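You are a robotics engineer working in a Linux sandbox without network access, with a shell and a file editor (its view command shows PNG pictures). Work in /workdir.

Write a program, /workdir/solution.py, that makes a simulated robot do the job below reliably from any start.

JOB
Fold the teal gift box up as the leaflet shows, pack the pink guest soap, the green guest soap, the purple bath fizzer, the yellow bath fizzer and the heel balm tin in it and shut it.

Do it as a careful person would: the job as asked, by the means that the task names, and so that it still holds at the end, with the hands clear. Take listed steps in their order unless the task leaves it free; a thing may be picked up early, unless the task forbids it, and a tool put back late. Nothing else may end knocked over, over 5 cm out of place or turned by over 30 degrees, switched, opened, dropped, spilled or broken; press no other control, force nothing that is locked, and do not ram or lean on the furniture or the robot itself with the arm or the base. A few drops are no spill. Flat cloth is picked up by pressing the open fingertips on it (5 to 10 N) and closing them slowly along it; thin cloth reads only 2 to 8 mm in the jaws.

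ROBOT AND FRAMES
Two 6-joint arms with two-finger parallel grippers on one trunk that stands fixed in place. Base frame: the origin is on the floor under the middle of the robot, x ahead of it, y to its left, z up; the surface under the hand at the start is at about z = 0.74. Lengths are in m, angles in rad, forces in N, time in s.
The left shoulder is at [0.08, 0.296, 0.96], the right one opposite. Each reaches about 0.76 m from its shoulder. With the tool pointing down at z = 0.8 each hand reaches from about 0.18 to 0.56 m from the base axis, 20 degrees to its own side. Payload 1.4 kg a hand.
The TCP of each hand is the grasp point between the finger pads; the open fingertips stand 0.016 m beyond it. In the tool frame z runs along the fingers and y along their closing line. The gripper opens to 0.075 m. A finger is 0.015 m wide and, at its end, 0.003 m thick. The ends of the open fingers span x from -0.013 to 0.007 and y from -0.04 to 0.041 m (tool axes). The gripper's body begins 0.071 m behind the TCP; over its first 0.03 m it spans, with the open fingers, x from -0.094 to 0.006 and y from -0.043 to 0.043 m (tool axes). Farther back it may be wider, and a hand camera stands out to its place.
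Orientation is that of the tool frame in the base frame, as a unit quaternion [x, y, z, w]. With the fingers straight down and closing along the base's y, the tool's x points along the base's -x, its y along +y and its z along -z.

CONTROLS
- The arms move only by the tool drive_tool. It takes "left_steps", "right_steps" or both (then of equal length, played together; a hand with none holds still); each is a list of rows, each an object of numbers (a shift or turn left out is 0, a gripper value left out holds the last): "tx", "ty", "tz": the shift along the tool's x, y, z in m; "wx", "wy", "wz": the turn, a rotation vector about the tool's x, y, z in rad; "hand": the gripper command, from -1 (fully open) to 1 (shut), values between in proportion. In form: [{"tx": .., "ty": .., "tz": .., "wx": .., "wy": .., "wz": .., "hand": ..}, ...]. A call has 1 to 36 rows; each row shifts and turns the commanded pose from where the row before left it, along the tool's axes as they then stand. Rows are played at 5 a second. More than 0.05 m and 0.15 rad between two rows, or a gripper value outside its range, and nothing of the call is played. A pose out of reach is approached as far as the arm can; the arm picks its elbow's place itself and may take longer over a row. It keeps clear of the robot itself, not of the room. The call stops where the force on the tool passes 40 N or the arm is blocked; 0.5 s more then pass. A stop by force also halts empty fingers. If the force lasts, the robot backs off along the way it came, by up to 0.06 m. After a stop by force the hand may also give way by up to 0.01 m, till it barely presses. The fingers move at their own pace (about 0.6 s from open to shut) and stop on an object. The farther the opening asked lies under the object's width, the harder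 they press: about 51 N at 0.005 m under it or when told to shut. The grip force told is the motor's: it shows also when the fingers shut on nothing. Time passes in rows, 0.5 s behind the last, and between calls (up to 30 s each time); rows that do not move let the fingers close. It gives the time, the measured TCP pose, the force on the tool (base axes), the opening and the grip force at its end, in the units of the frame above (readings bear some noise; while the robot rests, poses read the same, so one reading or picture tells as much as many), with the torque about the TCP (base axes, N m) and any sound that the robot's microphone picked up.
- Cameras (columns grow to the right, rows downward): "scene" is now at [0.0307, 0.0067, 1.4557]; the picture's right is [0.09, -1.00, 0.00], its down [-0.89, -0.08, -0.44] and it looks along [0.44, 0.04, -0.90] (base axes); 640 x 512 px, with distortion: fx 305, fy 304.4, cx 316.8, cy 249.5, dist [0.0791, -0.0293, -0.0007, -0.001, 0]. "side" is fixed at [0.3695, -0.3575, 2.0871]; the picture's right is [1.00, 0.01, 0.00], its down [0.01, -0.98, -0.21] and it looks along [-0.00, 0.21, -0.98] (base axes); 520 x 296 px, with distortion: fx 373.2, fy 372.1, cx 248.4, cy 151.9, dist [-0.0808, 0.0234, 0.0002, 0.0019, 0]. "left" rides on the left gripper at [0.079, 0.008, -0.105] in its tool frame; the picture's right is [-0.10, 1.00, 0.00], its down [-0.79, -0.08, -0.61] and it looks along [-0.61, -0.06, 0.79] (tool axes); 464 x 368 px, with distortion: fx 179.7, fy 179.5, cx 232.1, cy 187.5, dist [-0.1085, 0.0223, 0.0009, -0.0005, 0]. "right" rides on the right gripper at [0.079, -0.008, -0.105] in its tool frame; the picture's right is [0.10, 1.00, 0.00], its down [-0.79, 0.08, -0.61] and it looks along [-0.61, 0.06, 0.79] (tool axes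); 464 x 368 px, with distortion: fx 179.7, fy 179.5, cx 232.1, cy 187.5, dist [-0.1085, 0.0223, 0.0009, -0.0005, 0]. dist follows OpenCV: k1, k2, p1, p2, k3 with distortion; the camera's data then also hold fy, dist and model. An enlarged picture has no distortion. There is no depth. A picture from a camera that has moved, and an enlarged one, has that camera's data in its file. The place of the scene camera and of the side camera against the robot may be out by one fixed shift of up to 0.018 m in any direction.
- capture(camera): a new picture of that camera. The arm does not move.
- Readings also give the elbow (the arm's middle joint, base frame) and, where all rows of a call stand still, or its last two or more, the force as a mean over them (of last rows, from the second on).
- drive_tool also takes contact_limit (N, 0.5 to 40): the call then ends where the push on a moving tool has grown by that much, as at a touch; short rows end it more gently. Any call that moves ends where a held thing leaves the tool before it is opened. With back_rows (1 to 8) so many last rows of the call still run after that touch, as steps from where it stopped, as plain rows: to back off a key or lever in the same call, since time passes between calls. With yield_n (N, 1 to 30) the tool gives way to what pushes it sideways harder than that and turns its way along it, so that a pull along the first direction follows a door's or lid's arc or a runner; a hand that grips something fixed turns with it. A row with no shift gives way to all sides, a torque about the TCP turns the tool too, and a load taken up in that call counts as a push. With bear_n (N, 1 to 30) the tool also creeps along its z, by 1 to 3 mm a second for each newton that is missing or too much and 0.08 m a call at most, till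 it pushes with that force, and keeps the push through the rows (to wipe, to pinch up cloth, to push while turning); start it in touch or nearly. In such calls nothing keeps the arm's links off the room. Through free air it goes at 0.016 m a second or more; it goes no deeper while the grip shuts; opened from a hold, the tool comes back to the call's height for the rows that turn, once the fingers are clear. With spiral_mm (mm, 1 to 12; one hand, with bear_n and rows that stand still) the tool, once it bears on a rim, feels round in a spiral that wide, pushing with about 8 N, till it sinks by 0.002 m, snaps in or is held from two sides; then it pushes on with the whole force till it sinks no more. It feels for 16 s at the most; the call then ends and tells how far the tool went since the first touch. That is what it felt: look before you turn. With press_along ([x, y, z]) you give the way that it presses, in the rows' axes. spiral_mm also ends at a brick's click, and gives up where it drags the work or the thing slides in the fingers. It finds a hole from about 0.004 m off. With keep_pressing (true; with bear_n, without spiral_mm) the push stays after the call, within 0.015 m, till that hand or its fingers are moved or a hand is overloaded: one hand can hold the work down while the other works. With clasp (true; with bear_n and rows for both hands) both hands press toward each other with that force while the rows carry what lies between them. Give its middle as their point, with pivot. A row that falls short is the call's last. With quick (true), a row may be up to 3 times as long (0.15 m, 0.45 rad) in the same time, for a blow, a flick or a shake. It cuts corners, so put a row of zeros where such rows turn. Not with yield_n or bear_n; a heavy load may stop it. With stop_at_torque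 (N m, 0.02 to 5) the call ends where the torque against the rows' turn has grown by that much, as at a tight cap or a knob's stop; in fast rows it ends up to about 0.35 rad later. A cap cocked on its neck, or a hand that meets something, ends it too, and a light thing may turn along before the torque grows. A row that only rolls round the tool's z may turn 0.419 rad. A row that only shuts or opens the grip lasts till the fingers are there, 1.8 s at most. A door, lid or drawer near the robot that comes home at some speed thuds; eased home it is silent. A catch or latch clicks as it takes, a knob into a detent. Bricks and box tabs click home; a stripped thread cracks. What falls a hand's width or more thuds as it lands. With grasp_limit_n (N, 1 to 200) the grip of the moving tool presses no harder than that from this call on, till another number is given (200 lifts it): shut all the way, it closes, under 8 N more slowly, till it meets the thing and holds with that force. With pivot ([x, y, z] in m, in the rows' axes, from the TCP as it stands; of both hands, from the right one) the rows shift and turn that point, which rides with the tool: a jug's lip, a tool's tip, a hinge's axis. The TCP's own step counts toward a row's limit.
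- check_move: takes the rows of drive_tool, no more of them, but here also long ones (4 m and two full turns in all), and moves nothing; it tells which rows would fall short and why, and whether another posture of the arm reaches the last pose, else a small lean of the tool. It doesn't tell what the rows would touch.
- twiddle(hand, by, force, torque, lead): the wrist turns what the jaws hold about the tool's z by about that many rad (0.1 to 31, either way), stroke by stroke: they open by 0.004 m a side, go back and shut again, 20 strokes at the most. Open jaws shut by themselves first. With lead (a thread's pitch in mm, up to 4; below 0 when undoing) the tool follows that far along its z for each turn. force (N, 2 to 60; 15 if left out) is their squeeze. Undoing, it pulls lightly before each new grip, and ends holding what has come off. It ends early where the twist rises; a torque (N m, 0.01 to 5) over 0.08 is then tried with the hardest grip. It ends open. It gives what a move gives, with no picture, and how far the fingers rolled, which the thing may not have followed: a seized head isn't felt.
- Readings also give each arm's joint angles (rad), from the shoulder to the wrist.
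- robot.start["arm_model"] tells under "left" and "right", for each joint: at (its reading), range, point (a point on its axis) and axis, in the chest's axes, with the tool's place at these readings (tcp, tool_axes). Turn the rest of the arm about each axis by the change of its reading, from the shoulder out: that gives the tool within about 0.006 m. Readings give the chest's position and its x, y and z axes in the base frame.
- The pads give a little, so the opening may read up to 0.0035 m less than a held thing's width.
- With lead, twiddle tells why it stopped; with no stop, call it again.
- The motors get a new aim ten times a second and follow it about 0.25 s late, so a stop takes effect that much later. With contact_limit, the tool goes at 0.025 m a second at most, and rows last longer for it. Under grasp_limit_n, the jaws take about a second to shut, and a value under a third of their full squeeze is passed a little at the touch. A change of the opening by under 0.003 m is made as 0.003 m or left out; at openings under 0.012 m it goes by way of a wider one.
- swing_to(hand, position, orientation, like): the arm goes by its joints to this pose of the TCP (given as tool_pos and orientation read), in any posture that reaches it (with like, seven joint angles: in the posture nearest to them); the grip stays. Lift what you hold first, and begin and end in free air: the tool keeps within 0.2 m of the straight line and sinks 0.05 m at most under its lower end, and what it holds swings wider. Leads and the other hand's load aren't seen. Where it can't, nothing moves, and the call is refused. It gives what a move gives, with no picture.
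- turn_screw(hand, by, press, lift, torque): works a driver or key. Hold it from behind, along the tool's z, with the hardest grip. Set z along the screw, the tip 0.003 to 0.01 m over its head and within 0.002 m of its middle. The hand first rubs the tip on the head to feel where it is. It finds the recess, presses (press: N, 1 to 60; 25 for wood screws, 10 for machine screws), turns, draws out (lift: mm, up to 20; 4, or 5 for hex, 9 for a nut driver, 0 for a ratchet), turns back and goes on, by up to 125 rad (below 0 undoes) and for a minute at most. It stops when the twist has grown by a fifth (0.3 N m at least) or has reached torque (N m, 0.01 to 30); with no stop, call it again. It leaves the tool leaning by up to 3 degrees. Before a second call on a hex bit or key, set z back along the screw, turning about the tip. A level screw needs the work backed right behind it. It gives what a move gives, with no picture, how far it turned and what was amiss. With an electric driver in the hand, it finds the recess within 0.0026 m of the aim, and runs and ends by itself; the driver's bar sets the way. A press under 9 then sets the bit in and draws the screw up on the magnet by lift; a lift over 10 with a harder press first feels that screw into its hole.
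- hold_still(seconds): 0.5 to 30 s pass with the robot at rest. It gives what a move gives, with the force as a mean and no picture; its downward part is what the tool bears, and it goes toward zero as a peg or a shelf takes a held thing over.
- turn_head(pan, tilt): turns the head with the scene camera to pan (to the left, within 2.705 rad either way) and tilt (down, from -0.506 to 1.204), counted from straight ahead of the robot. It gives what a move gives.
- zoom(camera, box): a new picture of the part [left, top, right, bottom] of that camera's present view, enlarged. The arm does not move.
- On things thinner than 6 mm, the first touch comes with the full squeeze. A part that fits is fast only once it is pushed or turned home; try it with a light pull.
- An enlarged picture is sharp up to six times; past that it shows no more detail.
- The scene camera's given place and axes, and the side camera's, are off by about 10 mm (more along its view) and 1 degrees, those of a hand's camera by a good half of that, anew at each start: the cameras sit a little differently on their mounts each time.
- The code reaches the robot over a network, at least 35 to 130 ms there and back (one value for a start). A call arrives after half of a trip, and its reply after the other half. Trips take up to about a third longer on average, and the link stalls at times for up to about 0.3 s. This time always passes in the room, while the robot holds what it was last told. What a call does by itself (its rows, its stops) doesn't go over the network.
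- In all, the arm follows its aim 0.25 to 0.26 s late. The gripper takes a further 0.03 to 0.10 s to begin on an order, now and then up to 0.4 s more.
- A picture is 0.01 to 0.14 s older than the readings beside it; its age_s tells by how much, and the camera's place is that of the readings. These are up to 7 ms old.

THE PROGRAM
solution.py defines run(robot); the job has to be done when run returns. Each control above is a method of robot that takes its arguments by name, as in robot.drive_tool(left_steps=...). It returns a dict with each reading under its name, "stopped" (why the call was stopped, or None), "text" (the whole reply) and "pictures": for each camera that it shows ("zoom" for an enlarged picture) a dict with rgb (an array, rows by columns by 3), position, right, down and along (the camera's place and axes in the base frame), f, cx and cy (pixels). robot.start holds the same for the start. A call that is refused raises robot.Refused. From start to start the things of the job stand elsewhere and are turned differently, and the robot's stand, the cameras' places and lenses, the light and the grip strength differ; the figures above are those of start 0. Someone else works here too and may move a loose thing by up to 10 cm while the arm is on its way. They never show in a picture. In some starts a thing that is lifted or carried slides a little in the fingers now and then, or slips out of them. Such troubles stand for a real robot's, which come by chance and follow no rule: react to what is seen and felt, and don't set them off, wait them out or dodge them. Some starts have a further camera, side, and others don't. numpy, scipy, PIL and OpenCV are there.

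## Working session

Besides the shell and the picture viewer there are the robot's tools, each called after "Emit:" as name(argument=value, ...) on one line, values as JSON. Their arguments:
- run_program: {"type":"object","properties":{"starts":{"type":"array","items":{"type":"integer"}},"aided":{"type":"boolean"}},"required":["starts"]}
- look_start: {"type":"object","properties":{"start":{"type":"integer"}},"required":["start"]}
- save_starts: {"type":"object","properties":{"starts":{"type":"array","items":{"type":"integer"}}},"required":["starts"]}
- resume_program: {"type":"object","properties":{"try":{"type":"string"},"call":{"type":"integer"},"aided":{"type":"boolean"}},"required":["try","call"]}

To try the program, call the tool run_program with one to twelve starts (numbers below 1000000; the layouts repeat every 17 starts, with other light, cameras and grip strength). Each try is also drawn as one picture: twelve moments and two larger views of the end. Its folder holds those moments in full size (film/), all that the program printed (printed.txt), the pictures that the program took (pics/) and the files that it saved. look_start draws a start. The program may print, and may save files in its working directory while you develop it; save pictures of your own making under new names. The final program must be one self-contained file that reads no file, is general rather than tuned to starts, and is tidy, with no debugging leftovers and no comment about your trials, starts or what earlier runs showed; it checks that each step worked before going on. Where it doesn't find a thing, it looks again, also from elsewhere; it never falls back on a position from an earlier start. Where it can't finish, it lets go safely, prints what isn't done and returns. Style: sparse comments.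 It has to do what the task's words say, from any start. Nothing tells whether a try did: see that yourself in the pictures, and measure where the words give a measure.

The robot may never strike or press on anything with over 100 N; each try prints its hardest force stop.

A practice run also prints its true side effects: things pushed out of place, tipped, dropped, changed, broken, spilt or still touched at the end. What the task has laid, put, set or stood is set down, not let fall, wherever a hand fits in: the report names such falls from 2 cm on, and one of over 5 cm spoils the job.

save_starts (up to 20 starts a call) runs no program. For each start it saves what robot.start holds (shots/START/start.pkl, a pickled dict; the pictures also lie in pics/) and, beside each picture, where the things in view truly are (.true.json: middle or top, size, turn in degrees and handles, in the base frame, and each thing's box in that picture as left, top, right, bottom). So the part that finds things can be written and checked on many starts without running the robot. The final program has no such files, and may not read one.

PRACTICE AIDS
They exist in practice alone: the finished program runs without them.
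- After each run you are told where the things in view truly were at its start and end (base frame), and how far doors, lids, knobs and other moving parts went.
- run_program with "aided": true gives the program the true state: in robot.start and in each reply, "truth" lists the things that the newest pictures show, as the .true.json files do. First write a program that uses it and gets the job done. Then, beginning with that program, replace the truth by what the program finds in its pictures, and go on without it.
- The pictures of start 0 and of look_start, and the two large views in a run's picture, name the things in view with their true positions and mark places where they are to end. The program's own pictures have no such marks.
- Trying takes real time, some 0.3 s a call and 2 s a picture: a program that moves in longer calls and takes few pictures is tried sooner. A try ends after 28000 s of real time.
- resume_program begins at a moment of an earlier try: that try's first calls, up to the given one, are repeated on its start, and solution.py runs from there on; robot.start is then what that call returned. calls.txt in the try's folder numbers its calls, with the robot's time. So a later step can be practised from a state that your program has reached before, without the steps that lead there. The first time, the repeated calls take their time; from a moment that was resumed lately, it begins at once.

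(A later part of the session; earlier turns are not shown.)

```bash
cd /workdir; ls; grep -n -i -E "out of reach|slide|fit|snag|mark" runs/125_start1060/trace.txt | cut -c1-220 | head -80
```

```text
__pycache__
a_.py
build.sh
coll.py
ct.py
d3.py
dev
dry.py
dry2.py
e_.py
ear_stat.py
ed.py
ex.sh
fr.py
fs_stat.py
fw_stat.py
hist.py
lg.py
mk.sh
mkset.py
mont.py
mp.py
mv.py
ov.py
pics
ro.py
rp.py
runs
sf.py
shots
sig.py
sl_stat.py
sm.py
sol_106.py
sol_109.py
sol_113.py
sol_124.py
sol_dev.py
sol_new.py
solution.py
sp.sh
src
src_093
src_100
src_106
src_109
src_113
src_124
st.py
start0
t1.py
t10.py
t11.py
t12.py
t2.py
t20.py
t21.py
t22.py
t23.py
t24.py
t25.py
t26.py
t27.py
t28.py
t3.py
t4.py
t5.py
t6.py
t7.py
t8.py
t9.py
te.py
te2.py
tg.py
tl.py
tl2.py
top.py
tr.py
ts.py
ts2.py
ts3.py
tv.sh
6:   fit 484,-112,21 moved[-2.6  3.3  0.5] err[0. 0. 0.] mis=0.000 d=0.2 
37:   fit 484,-112,21 moved[-0.1  0.2  0. ] err[-0.1  0.1  0. ] mis=0.000 d=0.2 
75:   fit 484,-112,21 moved[-0.  -0.2 -0. ] err[-0.1 -0.1 -0. ] mis=0.000 d=0.2 
80:MARK 1 61 t 83.8
82:MARK 2 62 t 84.9
92:   fit 483,-112,22 moved[-1.1 -0.   0.1] err[-0.1 -0.5  0.1] mis=0.000 d=0.2 ns8
103:   fit 481,-113,22 moved[-2.4  0.3  0.2] err[-0.4 -0.1 -0.7] mis=0.000 d=0.2 ns11
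114:   fit 482,-113,22 moved[0.8 0.  0.1] err[-0.7  0.3 -0.7] mis=0.000 d=0.2 ns17
126:   fit 487,-114,22 moved[ 4.6 -3.4 -0.2] err[-0.2 -0.2  0.1] mis=0.001 d=0.3 ns64
132:#108 slide  r -87,-39,31 e=7,1,5 F=-1,-0,1 w=2.3/25 [495,-112,22 t0] ns=83 
133:#109 slide  r -101,-42,89 e=-2,-2,-2 F=-1,-2,-2 w=45.8/0 [418,-191,1 t0] ns=64 
135:   fit 417,-191,2 moved[14.2  4.4  1.5] err[-0.8 -0.8  0. ] mis=0.000 d=0.3 ns64
148:   fit 418,-194,1 moved[ 1.  -2.4 -0.4] err[ 0.2 -1.2 -0.4] mis=0.000 d=0.2 ns77
160:   fit 418,-194,1 moved[-0.1 -0.7 -0. ] err[ 0.1 -0.9 -0.4] mis=0.000 d=0.2 ns79
166:#139 slide  r -94,-39,27 e=0,1,1 F=1,0,0 w=2.3/24 [420,-193,1 t0] ns=84 
167:#140 slide  r -102,-41,90 e=-3,-1,-2 F=1,1,-3 w=30.4/0 [389,-195,-6 t0] ns=80 
169:   fit 388,-196,-6 moved[5.3 0.4 0.8] err[-0.7 -1.2 -0.7] mis=0.000 d=0.3 ns80
180:   fit 387,-196,-6 moved[-1.7  0.1  0.4] err[ 0.6  0.  -0.3] mis=0.000 d=0.3 ns79 fs18/21
191:   fit 383,-196,-5 moved[-3.3 -1.   0.7] err[ 0.3 -0.6 -0.6] mis=0.000 d=0.3 ns79 fs34/43
204:   fit 382,-196,-4 moved[-1.7 -0.2  1.4] err[ 0.5 -0.6 -0.2] mis=0.000 d=0.3 ns78 fs82
206:MARK 3 174 t 309.4
217:   fit 382,-196,-4 moved[ 0.1  0.7 -0.2] err[-0.3 -2.  -0.4] mis=0.000 d=0.3 ns79 fs83 inner14/21
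227:   fit 383,-201,0 moved[ 1.3 -5.   4.1] err[-0.4 -0.1 -0.3] mis=0.000 d=0.4 ns79 fs83 inner22 ffe87
237:   fit 382,-193,-2 moved[-0.4  7.6 -2.6] err[ 0.2 -0.4  0.1] mis=0.000 d=0.3 ns78 fs84 inner19 ffe86 fbe88
243:#208 slide  r 92,-17,27 e=-2,3,1 F=3,1,1 w=2.3/25 [381,-193,-3 t0]  
244:#209 slide  r 94,-18,82 e=-5,2,-9 F=-0,-0,-1 w=30.4/0 [402,-194,-3 t0]  
246:   fit 402,-194,-3 moved[-6.3  1.   0.4] err[-0.3 -0.8 -0.1] mis=0.000 d=0.3 ns78 fs84 inner19 ffe86 fbe88
256:   fit 398,-195,-4 moved[-3.8 -1.1 -1.3] err[-0.1 -0.7 -0.4] mis=0.000 d=0.4 ns79 fs84 inner20 ffe86? fbe87 nfe86
265:   fit 396,-191,-2 moved[-2.7  4.5  2.4] err[ 0.5 -0.9 -0.1] mis=0.000 d=0.3 ns80 fs83 inner18/21 ffe86 fbe88 nfe85 nbe89
267:MARK 4 228 t 437.6
286:   fit 396,-190,-2 moved[0.4 0.1 0. ] err[-0.1 -1.9 -0. ] mis=0.000 d=0.3 ns79 fs83? inner24/18 ffe86? fbe88? nfe84/87? nbe88 front14/17
288:MARK 5 247 t 480.9
319:#278 seat_tabs  l -13,82,11 e=-3,4,-6 F=3,-5,-2 w=28.4/0 inner=88 top=91 left hand out of reach, approached as far as the arm can: row 1 (row 1: the arm would meet the other arm; short by 0.007 m and 0.017 rad)
320:#279 release  l -12,83,10 e=13,1,-64 F=2,-3,-0 w=44.4/0 inner=85 top=94 left hand out of reach, approached as far as the arm can: row 5 (row 5: the arm would meet the other arm; short by 0.01 m and 0.0 rad)
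322:#281 persist  l -13,83,80 e=98,-448,-120 F=-0,1,-1 w=44.4/0  left hand out of reach, approached as far as the arm can: row 3 (row 3: the arm would meet the other arm; short by 0.01 m and 0.0 rad)
323:#282 release  l -13,84,82 e=11,1,-60 F=2,-2,1 w=60.3/0  left hand out of reach, approached as far as the arm can: row 5 (row 5: the arm would meet the other arm; short by 0.01 m and 0.0 rad)
329:   fit 404,-187,-3 moved[ 8.1 -2.8 -1.5] err[ 0.2 -1.8 -0.5] mis=0.001 d=0.3 ns76/90 fs89 inner62/84 ffe83/90? fbe86? nfe110/90 nbe68/86 front83/90
362:#320 seat_tabs  r 69,74,54 e=-4,1,-15 F=-1,-2,27 w=0.0/43  right hand out of reach, approached as far as the arm can: row 1 (row 1: the arm would meet the other arm; short by 0.009 m and 0.017 rad)
363:#321 release  l -12,78,14 e=13,-2,-59 F=0,-1,0 w=44.4/0  left hand out of reach, approached as far as the arm can: row 5 (row 5: the arm would meet the other arm; short by 0.01 m and 0.0 rad)
365:#323 persist  l -14,77,85 e=118,-450,-115 F=5,-5,-2 w=44.4/0 [407,-183,-4 t0]  left hand out of reach, approached as far as the arm can: row 3 (row 3: the arm would meet the other arm; short by 0.007 m and 0.0 rad)
366:#324 release  l -12,77,85 e=13,1,-63 F=0,-0,0 w=60.3/0  left hand out of reach, approached as far as the arm can: row 5 (row 5: the arm would meet the other arm; short by 0.01 m and 0.0 rad)
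372:   fit 413,-181,-4 moved[ 8.3  1.7 -1. ] err[-0.2 -0.9 -0.5] mis=0.000 d=0.3 ns76/90 fs88 inner58/85 ffe83/90 fbe94/86 nfe110/90 nbe42/86 front88
406:#363 seat_tabs  r 68,74,54 e=-4,1,-15 F=-3,-2,29 w=0.0/44  right hand out of reach, approached as far as the arm can: row 2 (row 2: the arm would meet the other arm; short by 0.011 m and 0.035 rad)
407:#364 release  l -11,80,12 e=13,-1,-62 F=1,-0,-0 w=44.4/0  left hand out of reach, approached as far as the arm can: row 5 (row 5: the arm would meet the other arm; short by 0.01 m and 0.0 rad)
409:#366 persist  l -11,79,84 e=139,-440,-116 F=2,-2,-0 w=44.4/0  left hand out of reach, approached as far as the arm can: row 3 (row 3: the arm would meet the other arm; short by 0.013 m and 0.0 rad)
410:GAVE UP Snag('a pose is out of reach')
```

```bash
cd /workdir; cat src/60_rig.py src/70_bench.py
```

```text
class At(NamedTuple):
    """A waypoint: the point between the fingertips, the hand's turn, the opening (None keeps it), the force to
    push with, and how far along the closing line that force acts."""
    point: np.ndarray
    turn: np.ndarray
    jaws: float = None
    push: np.ndarray = (0, 0, 0)
    finger: float = 0

    def shifted(self, by):
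        return self._replace(point=np.add(self.point, by))

    def backed(self, distance):
        return self.shifted(-distance * self.turn[:, 2])


PARKED = {'left': At((300, 350, 200), tool(), 30), 'right': At((300, -580, 190), tool(camera=135), 30)}


class Rig:
    """The robot: both arms, driven through waypoints, and its cameras."""

    def __init__(self, robot):
        self.robot, self.reply = robot, robot.start
        self.arms = {hand: Arm(hand, robot.start) for hand in HANDS}
        self.goals = {hand: At(arm.tip, arm.pose[1], 1000 * arm.width) for hand, arm in self.arms.items()}
        self.adrift = set()
        self.clicks = 0
        self.scene, self.scene_shift = None, np.zeros(6)
        self.balance = {camera: np.ones(3) for camera in HANDS + ('scene',)}

    def call(self, control, **arguments):
        reply = getattr(self.robot, control)(**arguments)
        self.clicks += str(reply.get('heard')).count('click')
        if 'left_tool_pos' in reply:
            self.reply = reply
            for arm in self.arms.values():
                arm.update(reply)
        return reply

    def wait(self, seconds):
        self.call('hold_still', seconds=seconds)

    def opening(self, hand):
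        return 1000 * self.arms[hand].width

    def overview(self):
        self.scene = View(self.call('capture', camera='scene')['pictures']['scene'], self.balance['scene'])
        self.scene.shift(self.scene_shift)
        return self.scene

    def zoom(self, points, margin):
        """An enlarged scene picture of these points and so many mm round them."""
        self.scene.shift(self.scene_shift)
        uv = self.scene.project(np.vstack([points + np.r_[corner, 0] for corner in oblong(margin / 500)]))[0]
        size = np.array(self.scene.rgb.shape[1::-1])
        half = min((np.ptp(uv, axis=0) / size).max(), 1) * size / 2
        middle = np.clip((uv.min(0) + uv.max(0)) / 2, half, size - half)
        reply = self.call('zoom', camera='scene', box=[int(v) for v in np.r_[middle - half, middle + half]])
        view = View(reply['pictures']['zoom'], self.balance['scene'])
        view.shift(self.scene_shift)
        return view

    def hand_view(self, hand):
        self.wait(0.5)
        view = View(self.call('capture', camera=hand)['pictures'][hand], self.balance[hand])
        self.arms[hand].place_camera(view)
        return view

    def balance_on_box(self, camera, view):
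        """Takes a camera's colour cast out, going by the box's teal."""
        teal = view.rgb[is_teal(view.rgb)]
        if len(teal) > 2000:
            teal = np.median(teal, axis=0)
            self.balance[camera] = self.balance[camera] * (0.47, 1, 1) * teal[1] / teal

    def plan(self, hand, frame, way, pace, swing, ease):
        """The commanded pose and opening for each row."""
        arm, rows, q = self.arms[hand], [], self.arms[hand].q
        for at in way:
            old = self.goals[hand]
            new = self.goals[hand] = At(frame.world(at.point), frame.R @ at.turn,
                                        old.jaws if at.jaws is None else at.jaws, frame.R @ at.push, at.finger)
            spin = rotvec(old.turn.T @ new.turn)
            changes = 1000 * (new.point - old.point) / pace, spin / swing, (new.push - old.push) / 3
            n = max(1, int(np.ceil(np.linalg.norm(changes, axis=1).max() - 1e-6)))
            for t in np.arange(1, n + 1) / n:
                point, _, jaws, push, finger = (np.add(a, t * np.subtract(b, a)) for a, b in zip(old, new))
                aim, q = arm.aim_tip(point, old.turn @ turn(t * spin), q, push, finger)
                rows.append((aim, jaws if ease and at.jaws is not None else at.jaws))
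        return rows

    def go(self, frame, pace=30, swing=0.145, grip=None, ease=False, **ways):
        """Takes one hand or both through their waypoints, at pace mm and swing rad a row at most. The jaws get
        their new opening at once, or bit by bit with ease, and press with grip newtons at most."""
        plans = {hand: self.plan(hand, frame, way, pace, swing, ease) for hand, way in ways.items()}
        options = {} if grip is None else {'grasp_limit_n': grip}
        n, k, slips = max(map(len, plans.values())), 0, 0
        while k < n:
            rows, reached = {hand + '_steps': [] for hand in plans}, []
            while k < n and len(reached) < 36:
                targets = {hand: plan[min(k, len(plan) - 1)] for hand, plan in plans.items()}
                steps = {hand: self.arms[hand].step_to(aim) for hand, (aim, _) in targets.items()}
                excess = max(1, *(np.linalg.norm(step.reshape(2, 3).T / (0.048, 0.148), axis=0).max()
                                  for step in steps.values()))
                for hand, (_, jaws) in targets.items():
                    rows[hand + '_steps'].append(self.arms[hand].row(steps[hand] / excess, jaws))
                k += int(excess == 1)
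                reached.append(k)
            reply = self.call('drive_tool', **rows, **options)
            trouble = reply['stopped'] or ('hand out of reach' in reply['text'] and 'a pose is out of reach')
            if trouble:
                # A stop resets the command of both hands to about where they are.
                for hand, arm in self.arms.items():
                    plans.setdefault(hand, [(arm.aim, None)])
                    arm.aim = arm.read
                self.adrift = set(HANDS)
                row, slips = re.search(r'row (\d+)', reply['text']), slips + 1
                near_enough = re.search(r'(at its end|this posture).*short by 0\.0[01]', reply['text'])
                if not (near_enough or 'left the tool' in trouble) or not row or slips > 12:
                    for hand, arm in self.arms.items():
                        self.goals[hand] = At(arm.tip, arm.pose[1], self.goals[hand].jaws)
                    raise Snag(trouble)
                k = min(reached[min(int(row[1]), len(reached)) - 1], n - 1)

    def settle(self, hand):
        """Brings a hand in free air onto its goal, against the friction in its joints."""
        arm = self.arms[hand]
        aim = arm.aim
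        if hand in self.adrift:
            with suppress(self.robot.Refused):
                self.call('swing_to', hand=hand, position=aim[0].tolist(),
                          orientation=Rot.from_matrix(aim[1]).as_quat().tolist(),
                          like=list(self.reply[hand + '_joint angles']))
                self.adrift.discard(hand)
        q = arm.inverse(*aim, arm.q)[0]
        for _ in range(2):
            if np.linalg.norm(arm.tip - self.goals[hand].point) < 0.0015:
                return
            lag = np.clip(q - arm.inverse(*arm.read, arm.q)[0], -0.025, 0.025)
            poses = [arm.forward(q + lag)[:2]] * 4 + [aim]
            self.call('drive_tool', **{hand + '_steps': [arm.row(arm.step_to(pose)) for pose in poses]})

    def servo(self, frame, hand, way, most=14, extra=(0, 0, 0), **options):
        """Like go, but what the hand falls short at one waypoint is made up for by pushing harder at the next."""
        arm = self.arms[hand]
        for at in way:
            push = np.add(at.push, extra)
            push = push * min(1, most / max(np.linalg.norm(push), 1e-9))
            self.go(frame, **{hand: [at._replace(push=push)]}, **options)
            (p, R), goal, finger = arm.pose, self.goals[hand], at.finger / 1000 * EY
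            short = goal.point + goal.turn @ finger - p - R @ (TIP + finger)
            extra = push - at.push + 0.8 * frame.R.T @ np.linalg.solve(arm.compliance(TIP + finger), short)
        return extra

    def travel(self, frame, hand, at, height=90):
        """Up to a height that clears the work, across with the wrist turning through its middle, and down."""
        old = self.goals[hand]
        start, R = frame.local(old.point), frame.R.T @ old.turn
        above = [point + max(height - point[2], 0) * EZ for point in (start, np.array(at.point, float))]
        way = [At(above[0], R), At(above[1], at.turn, at.jaws), at]
        if np.linalg.norm(rotvec(R.T @ at.turn)) > 2:
            way.insert(1, At((above[0] + above[1]) / 2, frame.R.T @ tool(0, 10), at.jaws))
        self.go(frame, grip=200, **{hand: way})

    def parked(self, hand):
        return np.linalg.norm(self.goals[hand].point - ROOM.world(PARKED[hand].point)) < 0.03

    def park(self, *hands, height=120):
        for hand in hands:
            if not self.parked(hand):
                self.travel(ROOM, hand, PARKED[hand], height)

    def let_go(self, *hands):
        """Stops pushing, opens the jaws a little and draws the fingers straight back."""
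        for hand in hands:
            arm = self.arms[hand]
            here = At(ROOM.local(arm.tip), arm.pose[1], min(self.opening(hand) + 16, 75))
            rise = np.clip(170 - here.point[2], 0, 40) * EZ
            way = [here] * 4 + [here.backed(10).shifted(rise / 2), here.backed(25).shifted(rise)]
            if not self.parked(hand):
                with suppress(Snag):
                    self.go(ROOM, pace=12, grip=200, **{hand: way})


SIGHTS = {'right': [((370, -250, 130), tool(0, 0, 200)), ((310, -370, 70), tool(0, 25, 250)),
                    ((440, -370, 70), tool(0, 0, 110)), ((420, -180, 70), tool(90, 20, 200)),
                    ((310, -170, 60), tool(0, 30, 270)), ((460, -200, 60), tool(0, 0, 270)),
                    ((380, -70, 70), tool(90, 30, 270)), ((400, -170, 70), tool(180, 10, 150))],
          'left': [((385, -70, 100), tool(-45, 20, 135)), ((310, -50, 70), tool(0, 25, 90)),
                   ((440, -60, 70), tool(-90, 30, 180)), ((370, -140, 70), tool(-60, 35, 200)),
                   ((395, 20, 70), tool(0, 0, 150)), ((345, -115, 70), tool(-50, 30, 60))]}


class Bench:
    """What is known of the table, and the looking that keeps it up to date."""

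    def __init__(self, rig):
        self.rig = rig
        self.box, self.angles, self.loose = None, dict.fromkeys(PANELS, 0.0), {}
        self.tray, self.table, self.spots = None, None, {}
        self.origin = np.zeros(2)
        self.holding = set()

    def find_box(self):
        """Finds the flat blank and, by its known shape, corrects the scene camera's place and colours."""
        rig = self.rig
        rig.park(*HANDS)
        for pan, tilt in ((-0.2, 1.05), (-0.5, 0.95), (0.2, 0.95)):
            rig.call('turn_head', pan=pan, tilt=tilt)
            self.box = spot_box(rig.overview(), self.angles)
            if self.box:
                rig.balance_on_box('scene', rig.scene)
                view = rig.zoom(self.corners(), 50)
                self.fit(view)
                if fit_camera(view, self.box) is not None:
                    rig.scene_shift = view.moved
                    return
        raise Stuck('the flat teal box is not in sight')

    def calibrate(self, hand):
        """Learns where the hand truly is from what its camera sees of its own fingers and of the flat blank."""
        rig, arm = self.rig, self.rig.arms[hand]
        for shift in ((0, 0, 0), (30, 0, 10), (-20, 20, 20)):
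            box, misses, closeups, tips = self.box, [], [], None
            arm.forget()
            for i, (point, R) in enumerate(SIGHTS[hand]):
                rig.travel(ROOM, hand, At(point, R, 75 if i < 3 else 0).shifted(shift), 60)
                view = rig.hand_view(hand)
                rig.balance_on_box(hand, view)
                spread = fit_camera(view, box)
                if spread is not None:
                    spread += np.diag(np.repeat([0.0007, 0.003], 3)) ** 2
                    misses.append(np.linalg.norm(arm.learn(arm.camera_basis(view), view.moved, spread)[:3]))
                if i < 3:
                    closeups.append(View(rig.call('zoom', camera=hand, box=[140, 115, 324, 235])['pictures']['zoom']))
                if i == 2 and (tips := fingertips(closeups)) is not None:
                    arm.learn_seat(closeups[-1], tips)
            offset = 1000 * arm.offset(arm.q)[0][:2]
            rig.park(hand)
            self.look()
            if tips is not None and len(misses) >= 4 and max(misses) < 0.009 and self.box.apart(box) < 3:
                self.origin += offset / len(HANDS)
                return
        raise Stuck(f'the {hand} hand cannot get its bearings on the box')

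    def before_robot(self, x, y, yaw):
        """A frame at this place as the arms reckon it."""
        return Frame(*self.origin + (x, y), yaw)

    def corners(self):
        placed = fold(self.angles)
        return self.box.world(np.vstack([corners @ placed[name][0].T + placed[name][1] for name, corners, *_ in FACES]))

    def clearance(self):
        return self.box.local(self.corners())[:, 2].max() + 35

    def compare(self, view):
        return BoxFit(view, self.box, self.angles, self.loose, self.table.decoys(view) if self.table else 0)

    def fit(self, view, creases=(), doubt=np.inf):
        fit = self.compare(view)
        fit.refine(16, 3)
        fit.refine(8, 3)
        if len(creases) > 1:
            fit.scan(creases[:2], 15)
        for blur in (4, 2):
            for name in creases:
                fit.scan([name], 3)
            fit.refine(blur)
        worst = max([4 * fit.doubt['x'], 4 * fit.doubt['y']] + [fit.doubt[name] for name in creases[:1]])
        if fit.misfit() > 0.02 or worst > doubt:
            return False
        self.box, self.angles = fit.state()
        return True

    def look(self, *ranges):
        """Finds the box anew, searching each crease named in ranges between two angles. Where that fails, the
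        hands that hold nothing get out of the way for a wider look."""
        rig, creases = self.rig, [name for name, *_ in ranges]
        self.loose.update({name: bounds for name, *bounds in ranges})
        if self.fit(rig.zoom(self.corners(), 35), creases, 3):
            return
        rig.park(*(hand for hand in HANDS if hand not in self.holding), height=self.clearance())
        if self.fit(rig.zoom(self.corners(), 60), creases):
            return
        for self.box in (self.box, spot_box(rig.overview(), self.angles) or self.box):
            if self.fit(rig.zoom(self.corners(), 100), creases + [name for name in self.loose if name not in creases]):
                return
        raise Stuck('the box cannot be made out')

    def find_treats(self):
        box, tray = self.box.at[:2], self.tray.at[:2]
        near, reach = (box + tray) / 2, np.linalg.norm(box - tray) / 2 + 100
        view = self.rig.zoom(ROOM.world([np.r_[near, 0]]), reach)
        self.spots = {treat: spot for treat in TREATS if self.credible(spot := find_treat(view, treat, near, reach))}

    def credible(self, spot):
        return spot and (spot.plain or self.table.bare(spot))

    def search(self, treat):
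        """Looks for a treat all over the table, then down into the box and round it with the left hand."""
        rig = self.rig
        for near in np.array([(x, y) for y in (80, -180, 340, -440) for x in (330, 580)]):
            spot = find_treat(rig.zoom(ROOM.world([np.r_[near, 0]]), 170), treat, near, 140)
            if spot and self.table.bare(spot):
                return spot
        for near in (self.box.at[:2] + (0, 40), np.array([400, 60]), np.array([400, 220])):
            rig.travel(ROOM, 'left', At(np.r_[near, 130], tool(-30, 20, 150), 75), 130)
            spot = find_treat(rig.hand_view('left'), treat, near, 130)
            rig.park('left')
            if self.credible(spot):
                return spot
        raise Stuck(f'the {treat.name} is not in sight')

    def find_tray(self, near):
        self.rig.park('left', height=95)
        for shift in ((0, 0), (0, -100), (0, 100), (100, 0), (-100, 0)):
            self.tray = find_tray(self.rig.zoom(ROOM.world([np.r_[near + shift, 0]]), 240), near + shift)
            if self.tray:
                return
        raise Stuck('the tray is not in sight')

    def go(self, **arguments):
        self.rig.go(self.box, **arguments)

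    def tip(self, hand):
        return self.box.local(self.rig.arms[hand].tip)

    def approach(self, hand, at, gap=60, height=None):
        """Brings a hand along its fingers to a waypoint in free air, after a glance that the box is still there."""
        rig, hover = self.rig, at.backed(gap)
        rig.park(*set(HANDS) - self.holding - {hand}, height=max(self.clearance(), 95) if hand == 'left' else 95)
        rig.travel(self.box, hand, hover, height or self.clearance())
        if self.compare(rig.zoom(self.corners(), 35)).misfit() > 0.02:
            self.look()
            rig.travel(self.box, hand, hover, height or self.clearance())
        if gap:
            self.go(**{hand: [at.backed(15), at]})
        rig.settle(hand)

    def release(self):
        self.rig.let_go(*sorted(HANDS, key=lambda hand: hand in self.holding))
        self.holding = set()

    def persist(self, trouble, done, attempt, *ranges, tries=4):
        """Repeats an attempt, and a look at what came of it, till the thing is done."""
        for _ in range(tries):
            if done():
                return
            try:
                attempt()
            except Snag:
                self.release()
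                self.rig.park('left', height=95)
            self.look(*ranges)
        if trouble and not done():
            raise Stuck(trouble)
```

```bash
cd /workdir; sed -n 266,330p runs/125_start1060/trace.txt | cut -c1-200; echo; grep -n -i -E "out of reach|MARK|GAVE" runs/125_start1063/trace.txt | cut -c1-220
```

```text
#228  hold_still   
MARK 4 228 t 437.6
#229 approach  r -0,-42,86 e=-0,3,2 F=-1,0,1 w=0.0/42  
#230 approach zoom    glance=0.000
#231 approach  r -1,-44,84 e=-1,1,-0 F=-0,1,0 w=0.0/42  
#232 approach  r -1,-44,84 e=-1,1,-0 F=-0,0,0 w=0.0/42  
#233 hold_base  r 0,-44,16 e=0,1,2 F=-0,-1,2 w=0.0/41  
#234 hold_base  r -2,-43,8 e=-2,2,4 F=-1,-3,29 w=0.0/41  
#235 approach  l -8,197,74 e=2,1,3 F=-2,0,2 w=27.0/0  
#236 approach zoom    glance=0.000
#237 approach  l -9,196,71 e=1,0,-0 F=-1,0,0 w=27.0/0 [395,-189,-2 t0]  
#238 crease_top  l -10,160,21 e=-0,0,2 F=-2,2,1 w=2.3/35 inner=33 top=6 
#239 crease_top  l -7,150,50 e=3,1,2 F=-1,0,2 w=2.3/36 front=29 inner=21 top=1 
#240 crease_top  l -10,124,30 e=0,-3,8 F=-1,2,2 w=2.9/32 [396,-189,-2 t0] front=34 inner=6 top=10 
#241 crease_top  l -9,132,12 e=1,-0,4 F=1,-1,9 w=2.9/34 front=-0 inner=18 nfe=92 top=94 
#242 crease_top hold_still   
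#243 crease_top  l -9,118,45 e=1,11,1 F=-0,4,-0 w=2.6/32 front=43 inner=10 nfe=87 top=66 
#244 crease_top hold_still   
#245 crease_top  l -9,110,105 e=1,4,-4 F=-1,3,-1 w=29.6/0 front=17 inner=18 top=53 
#246 look zoom   
   fit 396,-190,-2 moved[0.4 0.1 0. ] err[-0.1 -1.9 -0. ] mis=0.000 d=0.3 ns79 fs83? inner24/18 ffe86? fbe88? nfe84/87? nbe88 front14/17
#247  hold_still   
MARK 5 247 t 480.9
#248 approach  l -10,123,130 e=-0,-1,-2 F=1,-1,-1 w=75.1/0  
#249 approach zoom    glance=0.000
#250 approach  l -10,124,131 e=0,-0,-1 F=1,-1,-0 w=75.1/0  
#251 approach  l -12,123,130 e=-2,-1,-2 F=-4,4,-0 w=75.1/0  
#252 roll_over  l -13,120,40 e=-3,-1,1 F=-3,2,2 w=75.1/0  
#253 roll_over  l -10,99,39 e=-0,1,2 F=-2,1,0 w=75.1/0  
#254 roll_over  l -11,86,54 e=-1,4,-8 F=3,2,-4 w=75.1/0 front=41 
#255 roll_over  l -10,76,60 e=0,5,-7 F=4,2,-3 w=75.1/0 front=61 
#256 roll_over  l -11,60,64 e=-1,-0,-3 F=2,4,-4 w=75.1/0 front=90 ffe=95 nfe=99 top=49 
#257 roll_over  l -11,67,57 e=-1,2,-0 F=2,2,-1 w=52.5/2  
#258 roll_over  l -10,67,48 e=-0,2,-2 F=-0,1,1 w=49.6/0 inner=29 ffe=96 nfe=101 ns=84 top=59 
#259 roll_over  l -11,67,44 e=-1,3,1 F=-3,4,8 w=46.7/1 inner=41 ns=87 top=63 
#260 roll_over  l -10,72,44 e=0,7,-7 F=-0,-1,2 w=46.7/0 front=84 inner=30 ffe=89 nfe=92 top=74 
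#261 roll_over  l -10,74,35 e=-0,10,-8 F=2,-4,2 w=46.7/2 front=87 inner=39 nfe=89 ns=89 top=87 
#262 roll_over  l -11,71,22 e=-1,0,1 F=0,0,3 w=26.4/2 r 1,-43,9 e=1,2,5 F=-1,-3,17 w=0.0/41 front=89 inner=58 top=97 
#263 draw_home  l -12,70,12 e=-2,-1,-5 F=0,-0,4 w=26.7/2 inner=63 
#264 draw_home  l -14,85,11 e=-4,7,-6 F=-3,4,-2 w=8.4/57 [395,-184,-2 t0] front=90 inner=108 top=72 
#265 seat_tabs  l -14,85,11 e=-4,7,-6 F=-1,2,1 w=9.0/18  
#266 seat_tabs  r 78,70,96 e=-1,2,3 F=4,1,0 w=0.0/41 fs=88 
#267 seat_tabs  r 76,71,92 e=-3,3,-0 F=5,-0,-1 w=0.0/42  
#268 seat_tabs  r 76,71,92 e=-3,3,-1 F=-7,-2,0 w=0.0/42  
#269 seat_tabs  r 69,77,69 e=-1,3,5 F=-3,-1,2 w=0.0/42  
#270 seat_tabs  r 68,76,64 e=-3,2,-1 F=1,1,-0 w=0.0/42  
#271 seat_tabs  r 68,76,63 e=-3,2,-2 F=-5,-1,0 w=0.0/42  
#272 seat_tabs  r 70,78,63 e=1,3,4 F=2,0,0 w=0.0/42 [395,-185,-2 t0]  
#273 seat_tabs  r 68,77,60 e=-2,2,1 F=-4,-2,1 w=0.0/42  
#274 seat_tabs  r 68,78,61 e=0,2,6 F=3,0,9 w=0.0/42  
#275 seat_tabs  r 69,78,63 e=1,2,8 F=-4,-2,18 w=0.0/42 [395,-184,-2 t0]  
#276 seat_tabs  r 68,76,64 e=0,0,9 F=-5,-2,28 w=0.0/42 inner=100 top=80 heard: click, click
#277 seat_tabs  l -12,80,10 e=-2,2,-7 F=2,-3,1 w=9.3/7 inner=96 top=84 
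#278 seat_tabs  l -13,82,11 e=-3,4,-6 F=3,-5,-2 w=28.4/0 inner=88 top=91 left hand out of reach, approached as far as the arm can: row 1 (row 1: the arm would meet the other arm; short by 0.007 m and 
#279 release  l -12,83,10 e=13,1,-64 F=2,-3,-0 w=44.4/0 inner=85 top=94 left hand out of reach, approached as far as the arm can: row 5 (row 5: the arm would meet the other arm; short by 0.01 m and 0.
#280 release  r 59,72,57 e=-15,-1,-69 F=-4,-1,11 w=15.7/0  
#281 persist  l -13,83,80 e=98,-448,-120 F=-0,1,-1 w=44.4/0  left hand out of reach, approached as far as the arm can: row 3 (row 3: the arm would meet the other arm; short by 0.01 m and 0.0 rad)
#282 release  l -13,84,82 e=11,1,-60 F=2,-2,1 w=60.3/0  left hand out of reach, approached as far as the arm can: row 5 (row 5: the arm would meet the other arm; short by 0.01 m and 0.0 rad)
#283 release  r 77,58,85 e=12,-9,-36 F=6,2,-1 w=31.6/0 [404,-186,-3 t0]  
#284 approach  l -109,531,202 e=1,-0,2 F=-1,-0,-1 w=30.2/0  
#285 approach  r 18,-61,61 e=18,-16,-23 F=-1,0,2 w=0.0/44  
#286 approach zoom    glance=0.085
#287 look zoom   
   fit 404,-187,-3 moved[ 8.1 -2.8 -1.5] err[ 0.2 -1.8 -0.5] mis=0.001 d=0.3 ns76/90 fs89 inner62/84 ffe83/90? fbe86? nfe110/90 nbe68/86 front83/90
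#288 approach  r 17,-59,62 e=17,-14,-22 F=-1,0,1 w=0.0/44  

81:MARK 1 61 t 81.7
83:MARK 2 62 t 82.7
203:MARK 3 170 t 296.2
282:MARK 4 240 t 451.9
302:MARK 5 258 t 492.6
330:#286 seat_tabs  l -12,81,15 e=-2,3,-2 F=0,-0,0 w=28.5/0 inner=89 top=90 left hand out of reach, approached as far as the arm can: row 1 (row 1: the arm would meet the other arm; short by 0.005 m and 0.017 rad)
331:#287 release  l -12,82,16 e=11,1,-61 F=-0,1,-0 w=44.5/0  left hand out of reach, approached as far as the arm can: row 5 (row 5: the arm would meet the other arm; short by 0.01 m and 0.0 rad)
333:#289 persist  l -13,83,64 e=124,-441,-136 F=-3,6,-1 w=44.5/0  left hand out of reach, approached as far as the arm can: row 3 (row 3: the arm would meet the other arm; short by 0.024 m and 0.0 rad)
334:#290 release  l -12,82,66 e=12,-0,-61 F=-1,0,-1 w=60.5/0  left hand out of reach, approached as far as the arm can: row 5 (row 5: the arm would meet the other arm; short by 0.01 m and 0.0 rad)
369:#324 seat_tabs  r 69,74,60 e=1,-2,5 F=3,-2,24 w=0.0/42  right hand out of reach, approached as far as the arm can: row 3 (row 3: the arm would meet the other arm; short by 0.004 m and 0.017 rad)
370:#325 release  l -21,83,8 e=10,5,-64 F=-2,2,1 w=25.0/0  left hand out of reach, approached as far as the arm can: row 5 (row 5: the arm would meet the other arm; short by 0.01 m and 0.0 rad)
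372:#327 persist  l -21,82,68 e=136,-437,-132 F=-0,1,-2 w=25.0/0  left hand out of reach, approached as far as the arm can: row 3 (row 3: the arm would meet the other arm; short by 0.018 m and 0.0 rad)
373:#328 release  l -21,83,67 e=10,1,-63 F=1,-1,-0 w=41.0/0  left hand out of reach, approached as far as the arm can: row 5 (row 5: the arm would meet the other arm; short by 0.01 m and 0.0 rad)
411:#365 seat_tabs  l -21,84,8 e=-11,6,-9 F=-0,-0,2 w=28.2/0  left hand out of reach, approached as far as the arm can: row 1 (row 1: the arm would meet the other arm; short by 0.017 m and 0.052 rad)
412:#366 release  l -20,87,8 e=11,3,-62 F=-0,-1,1 w=44.2/0  left hand out of reach, approached as far as the arm can: row 5 (row 5: the arm would meet the other arm; short by 0.01 m and 0.0 rad)
420:MARK 6 371 t 678.9
```

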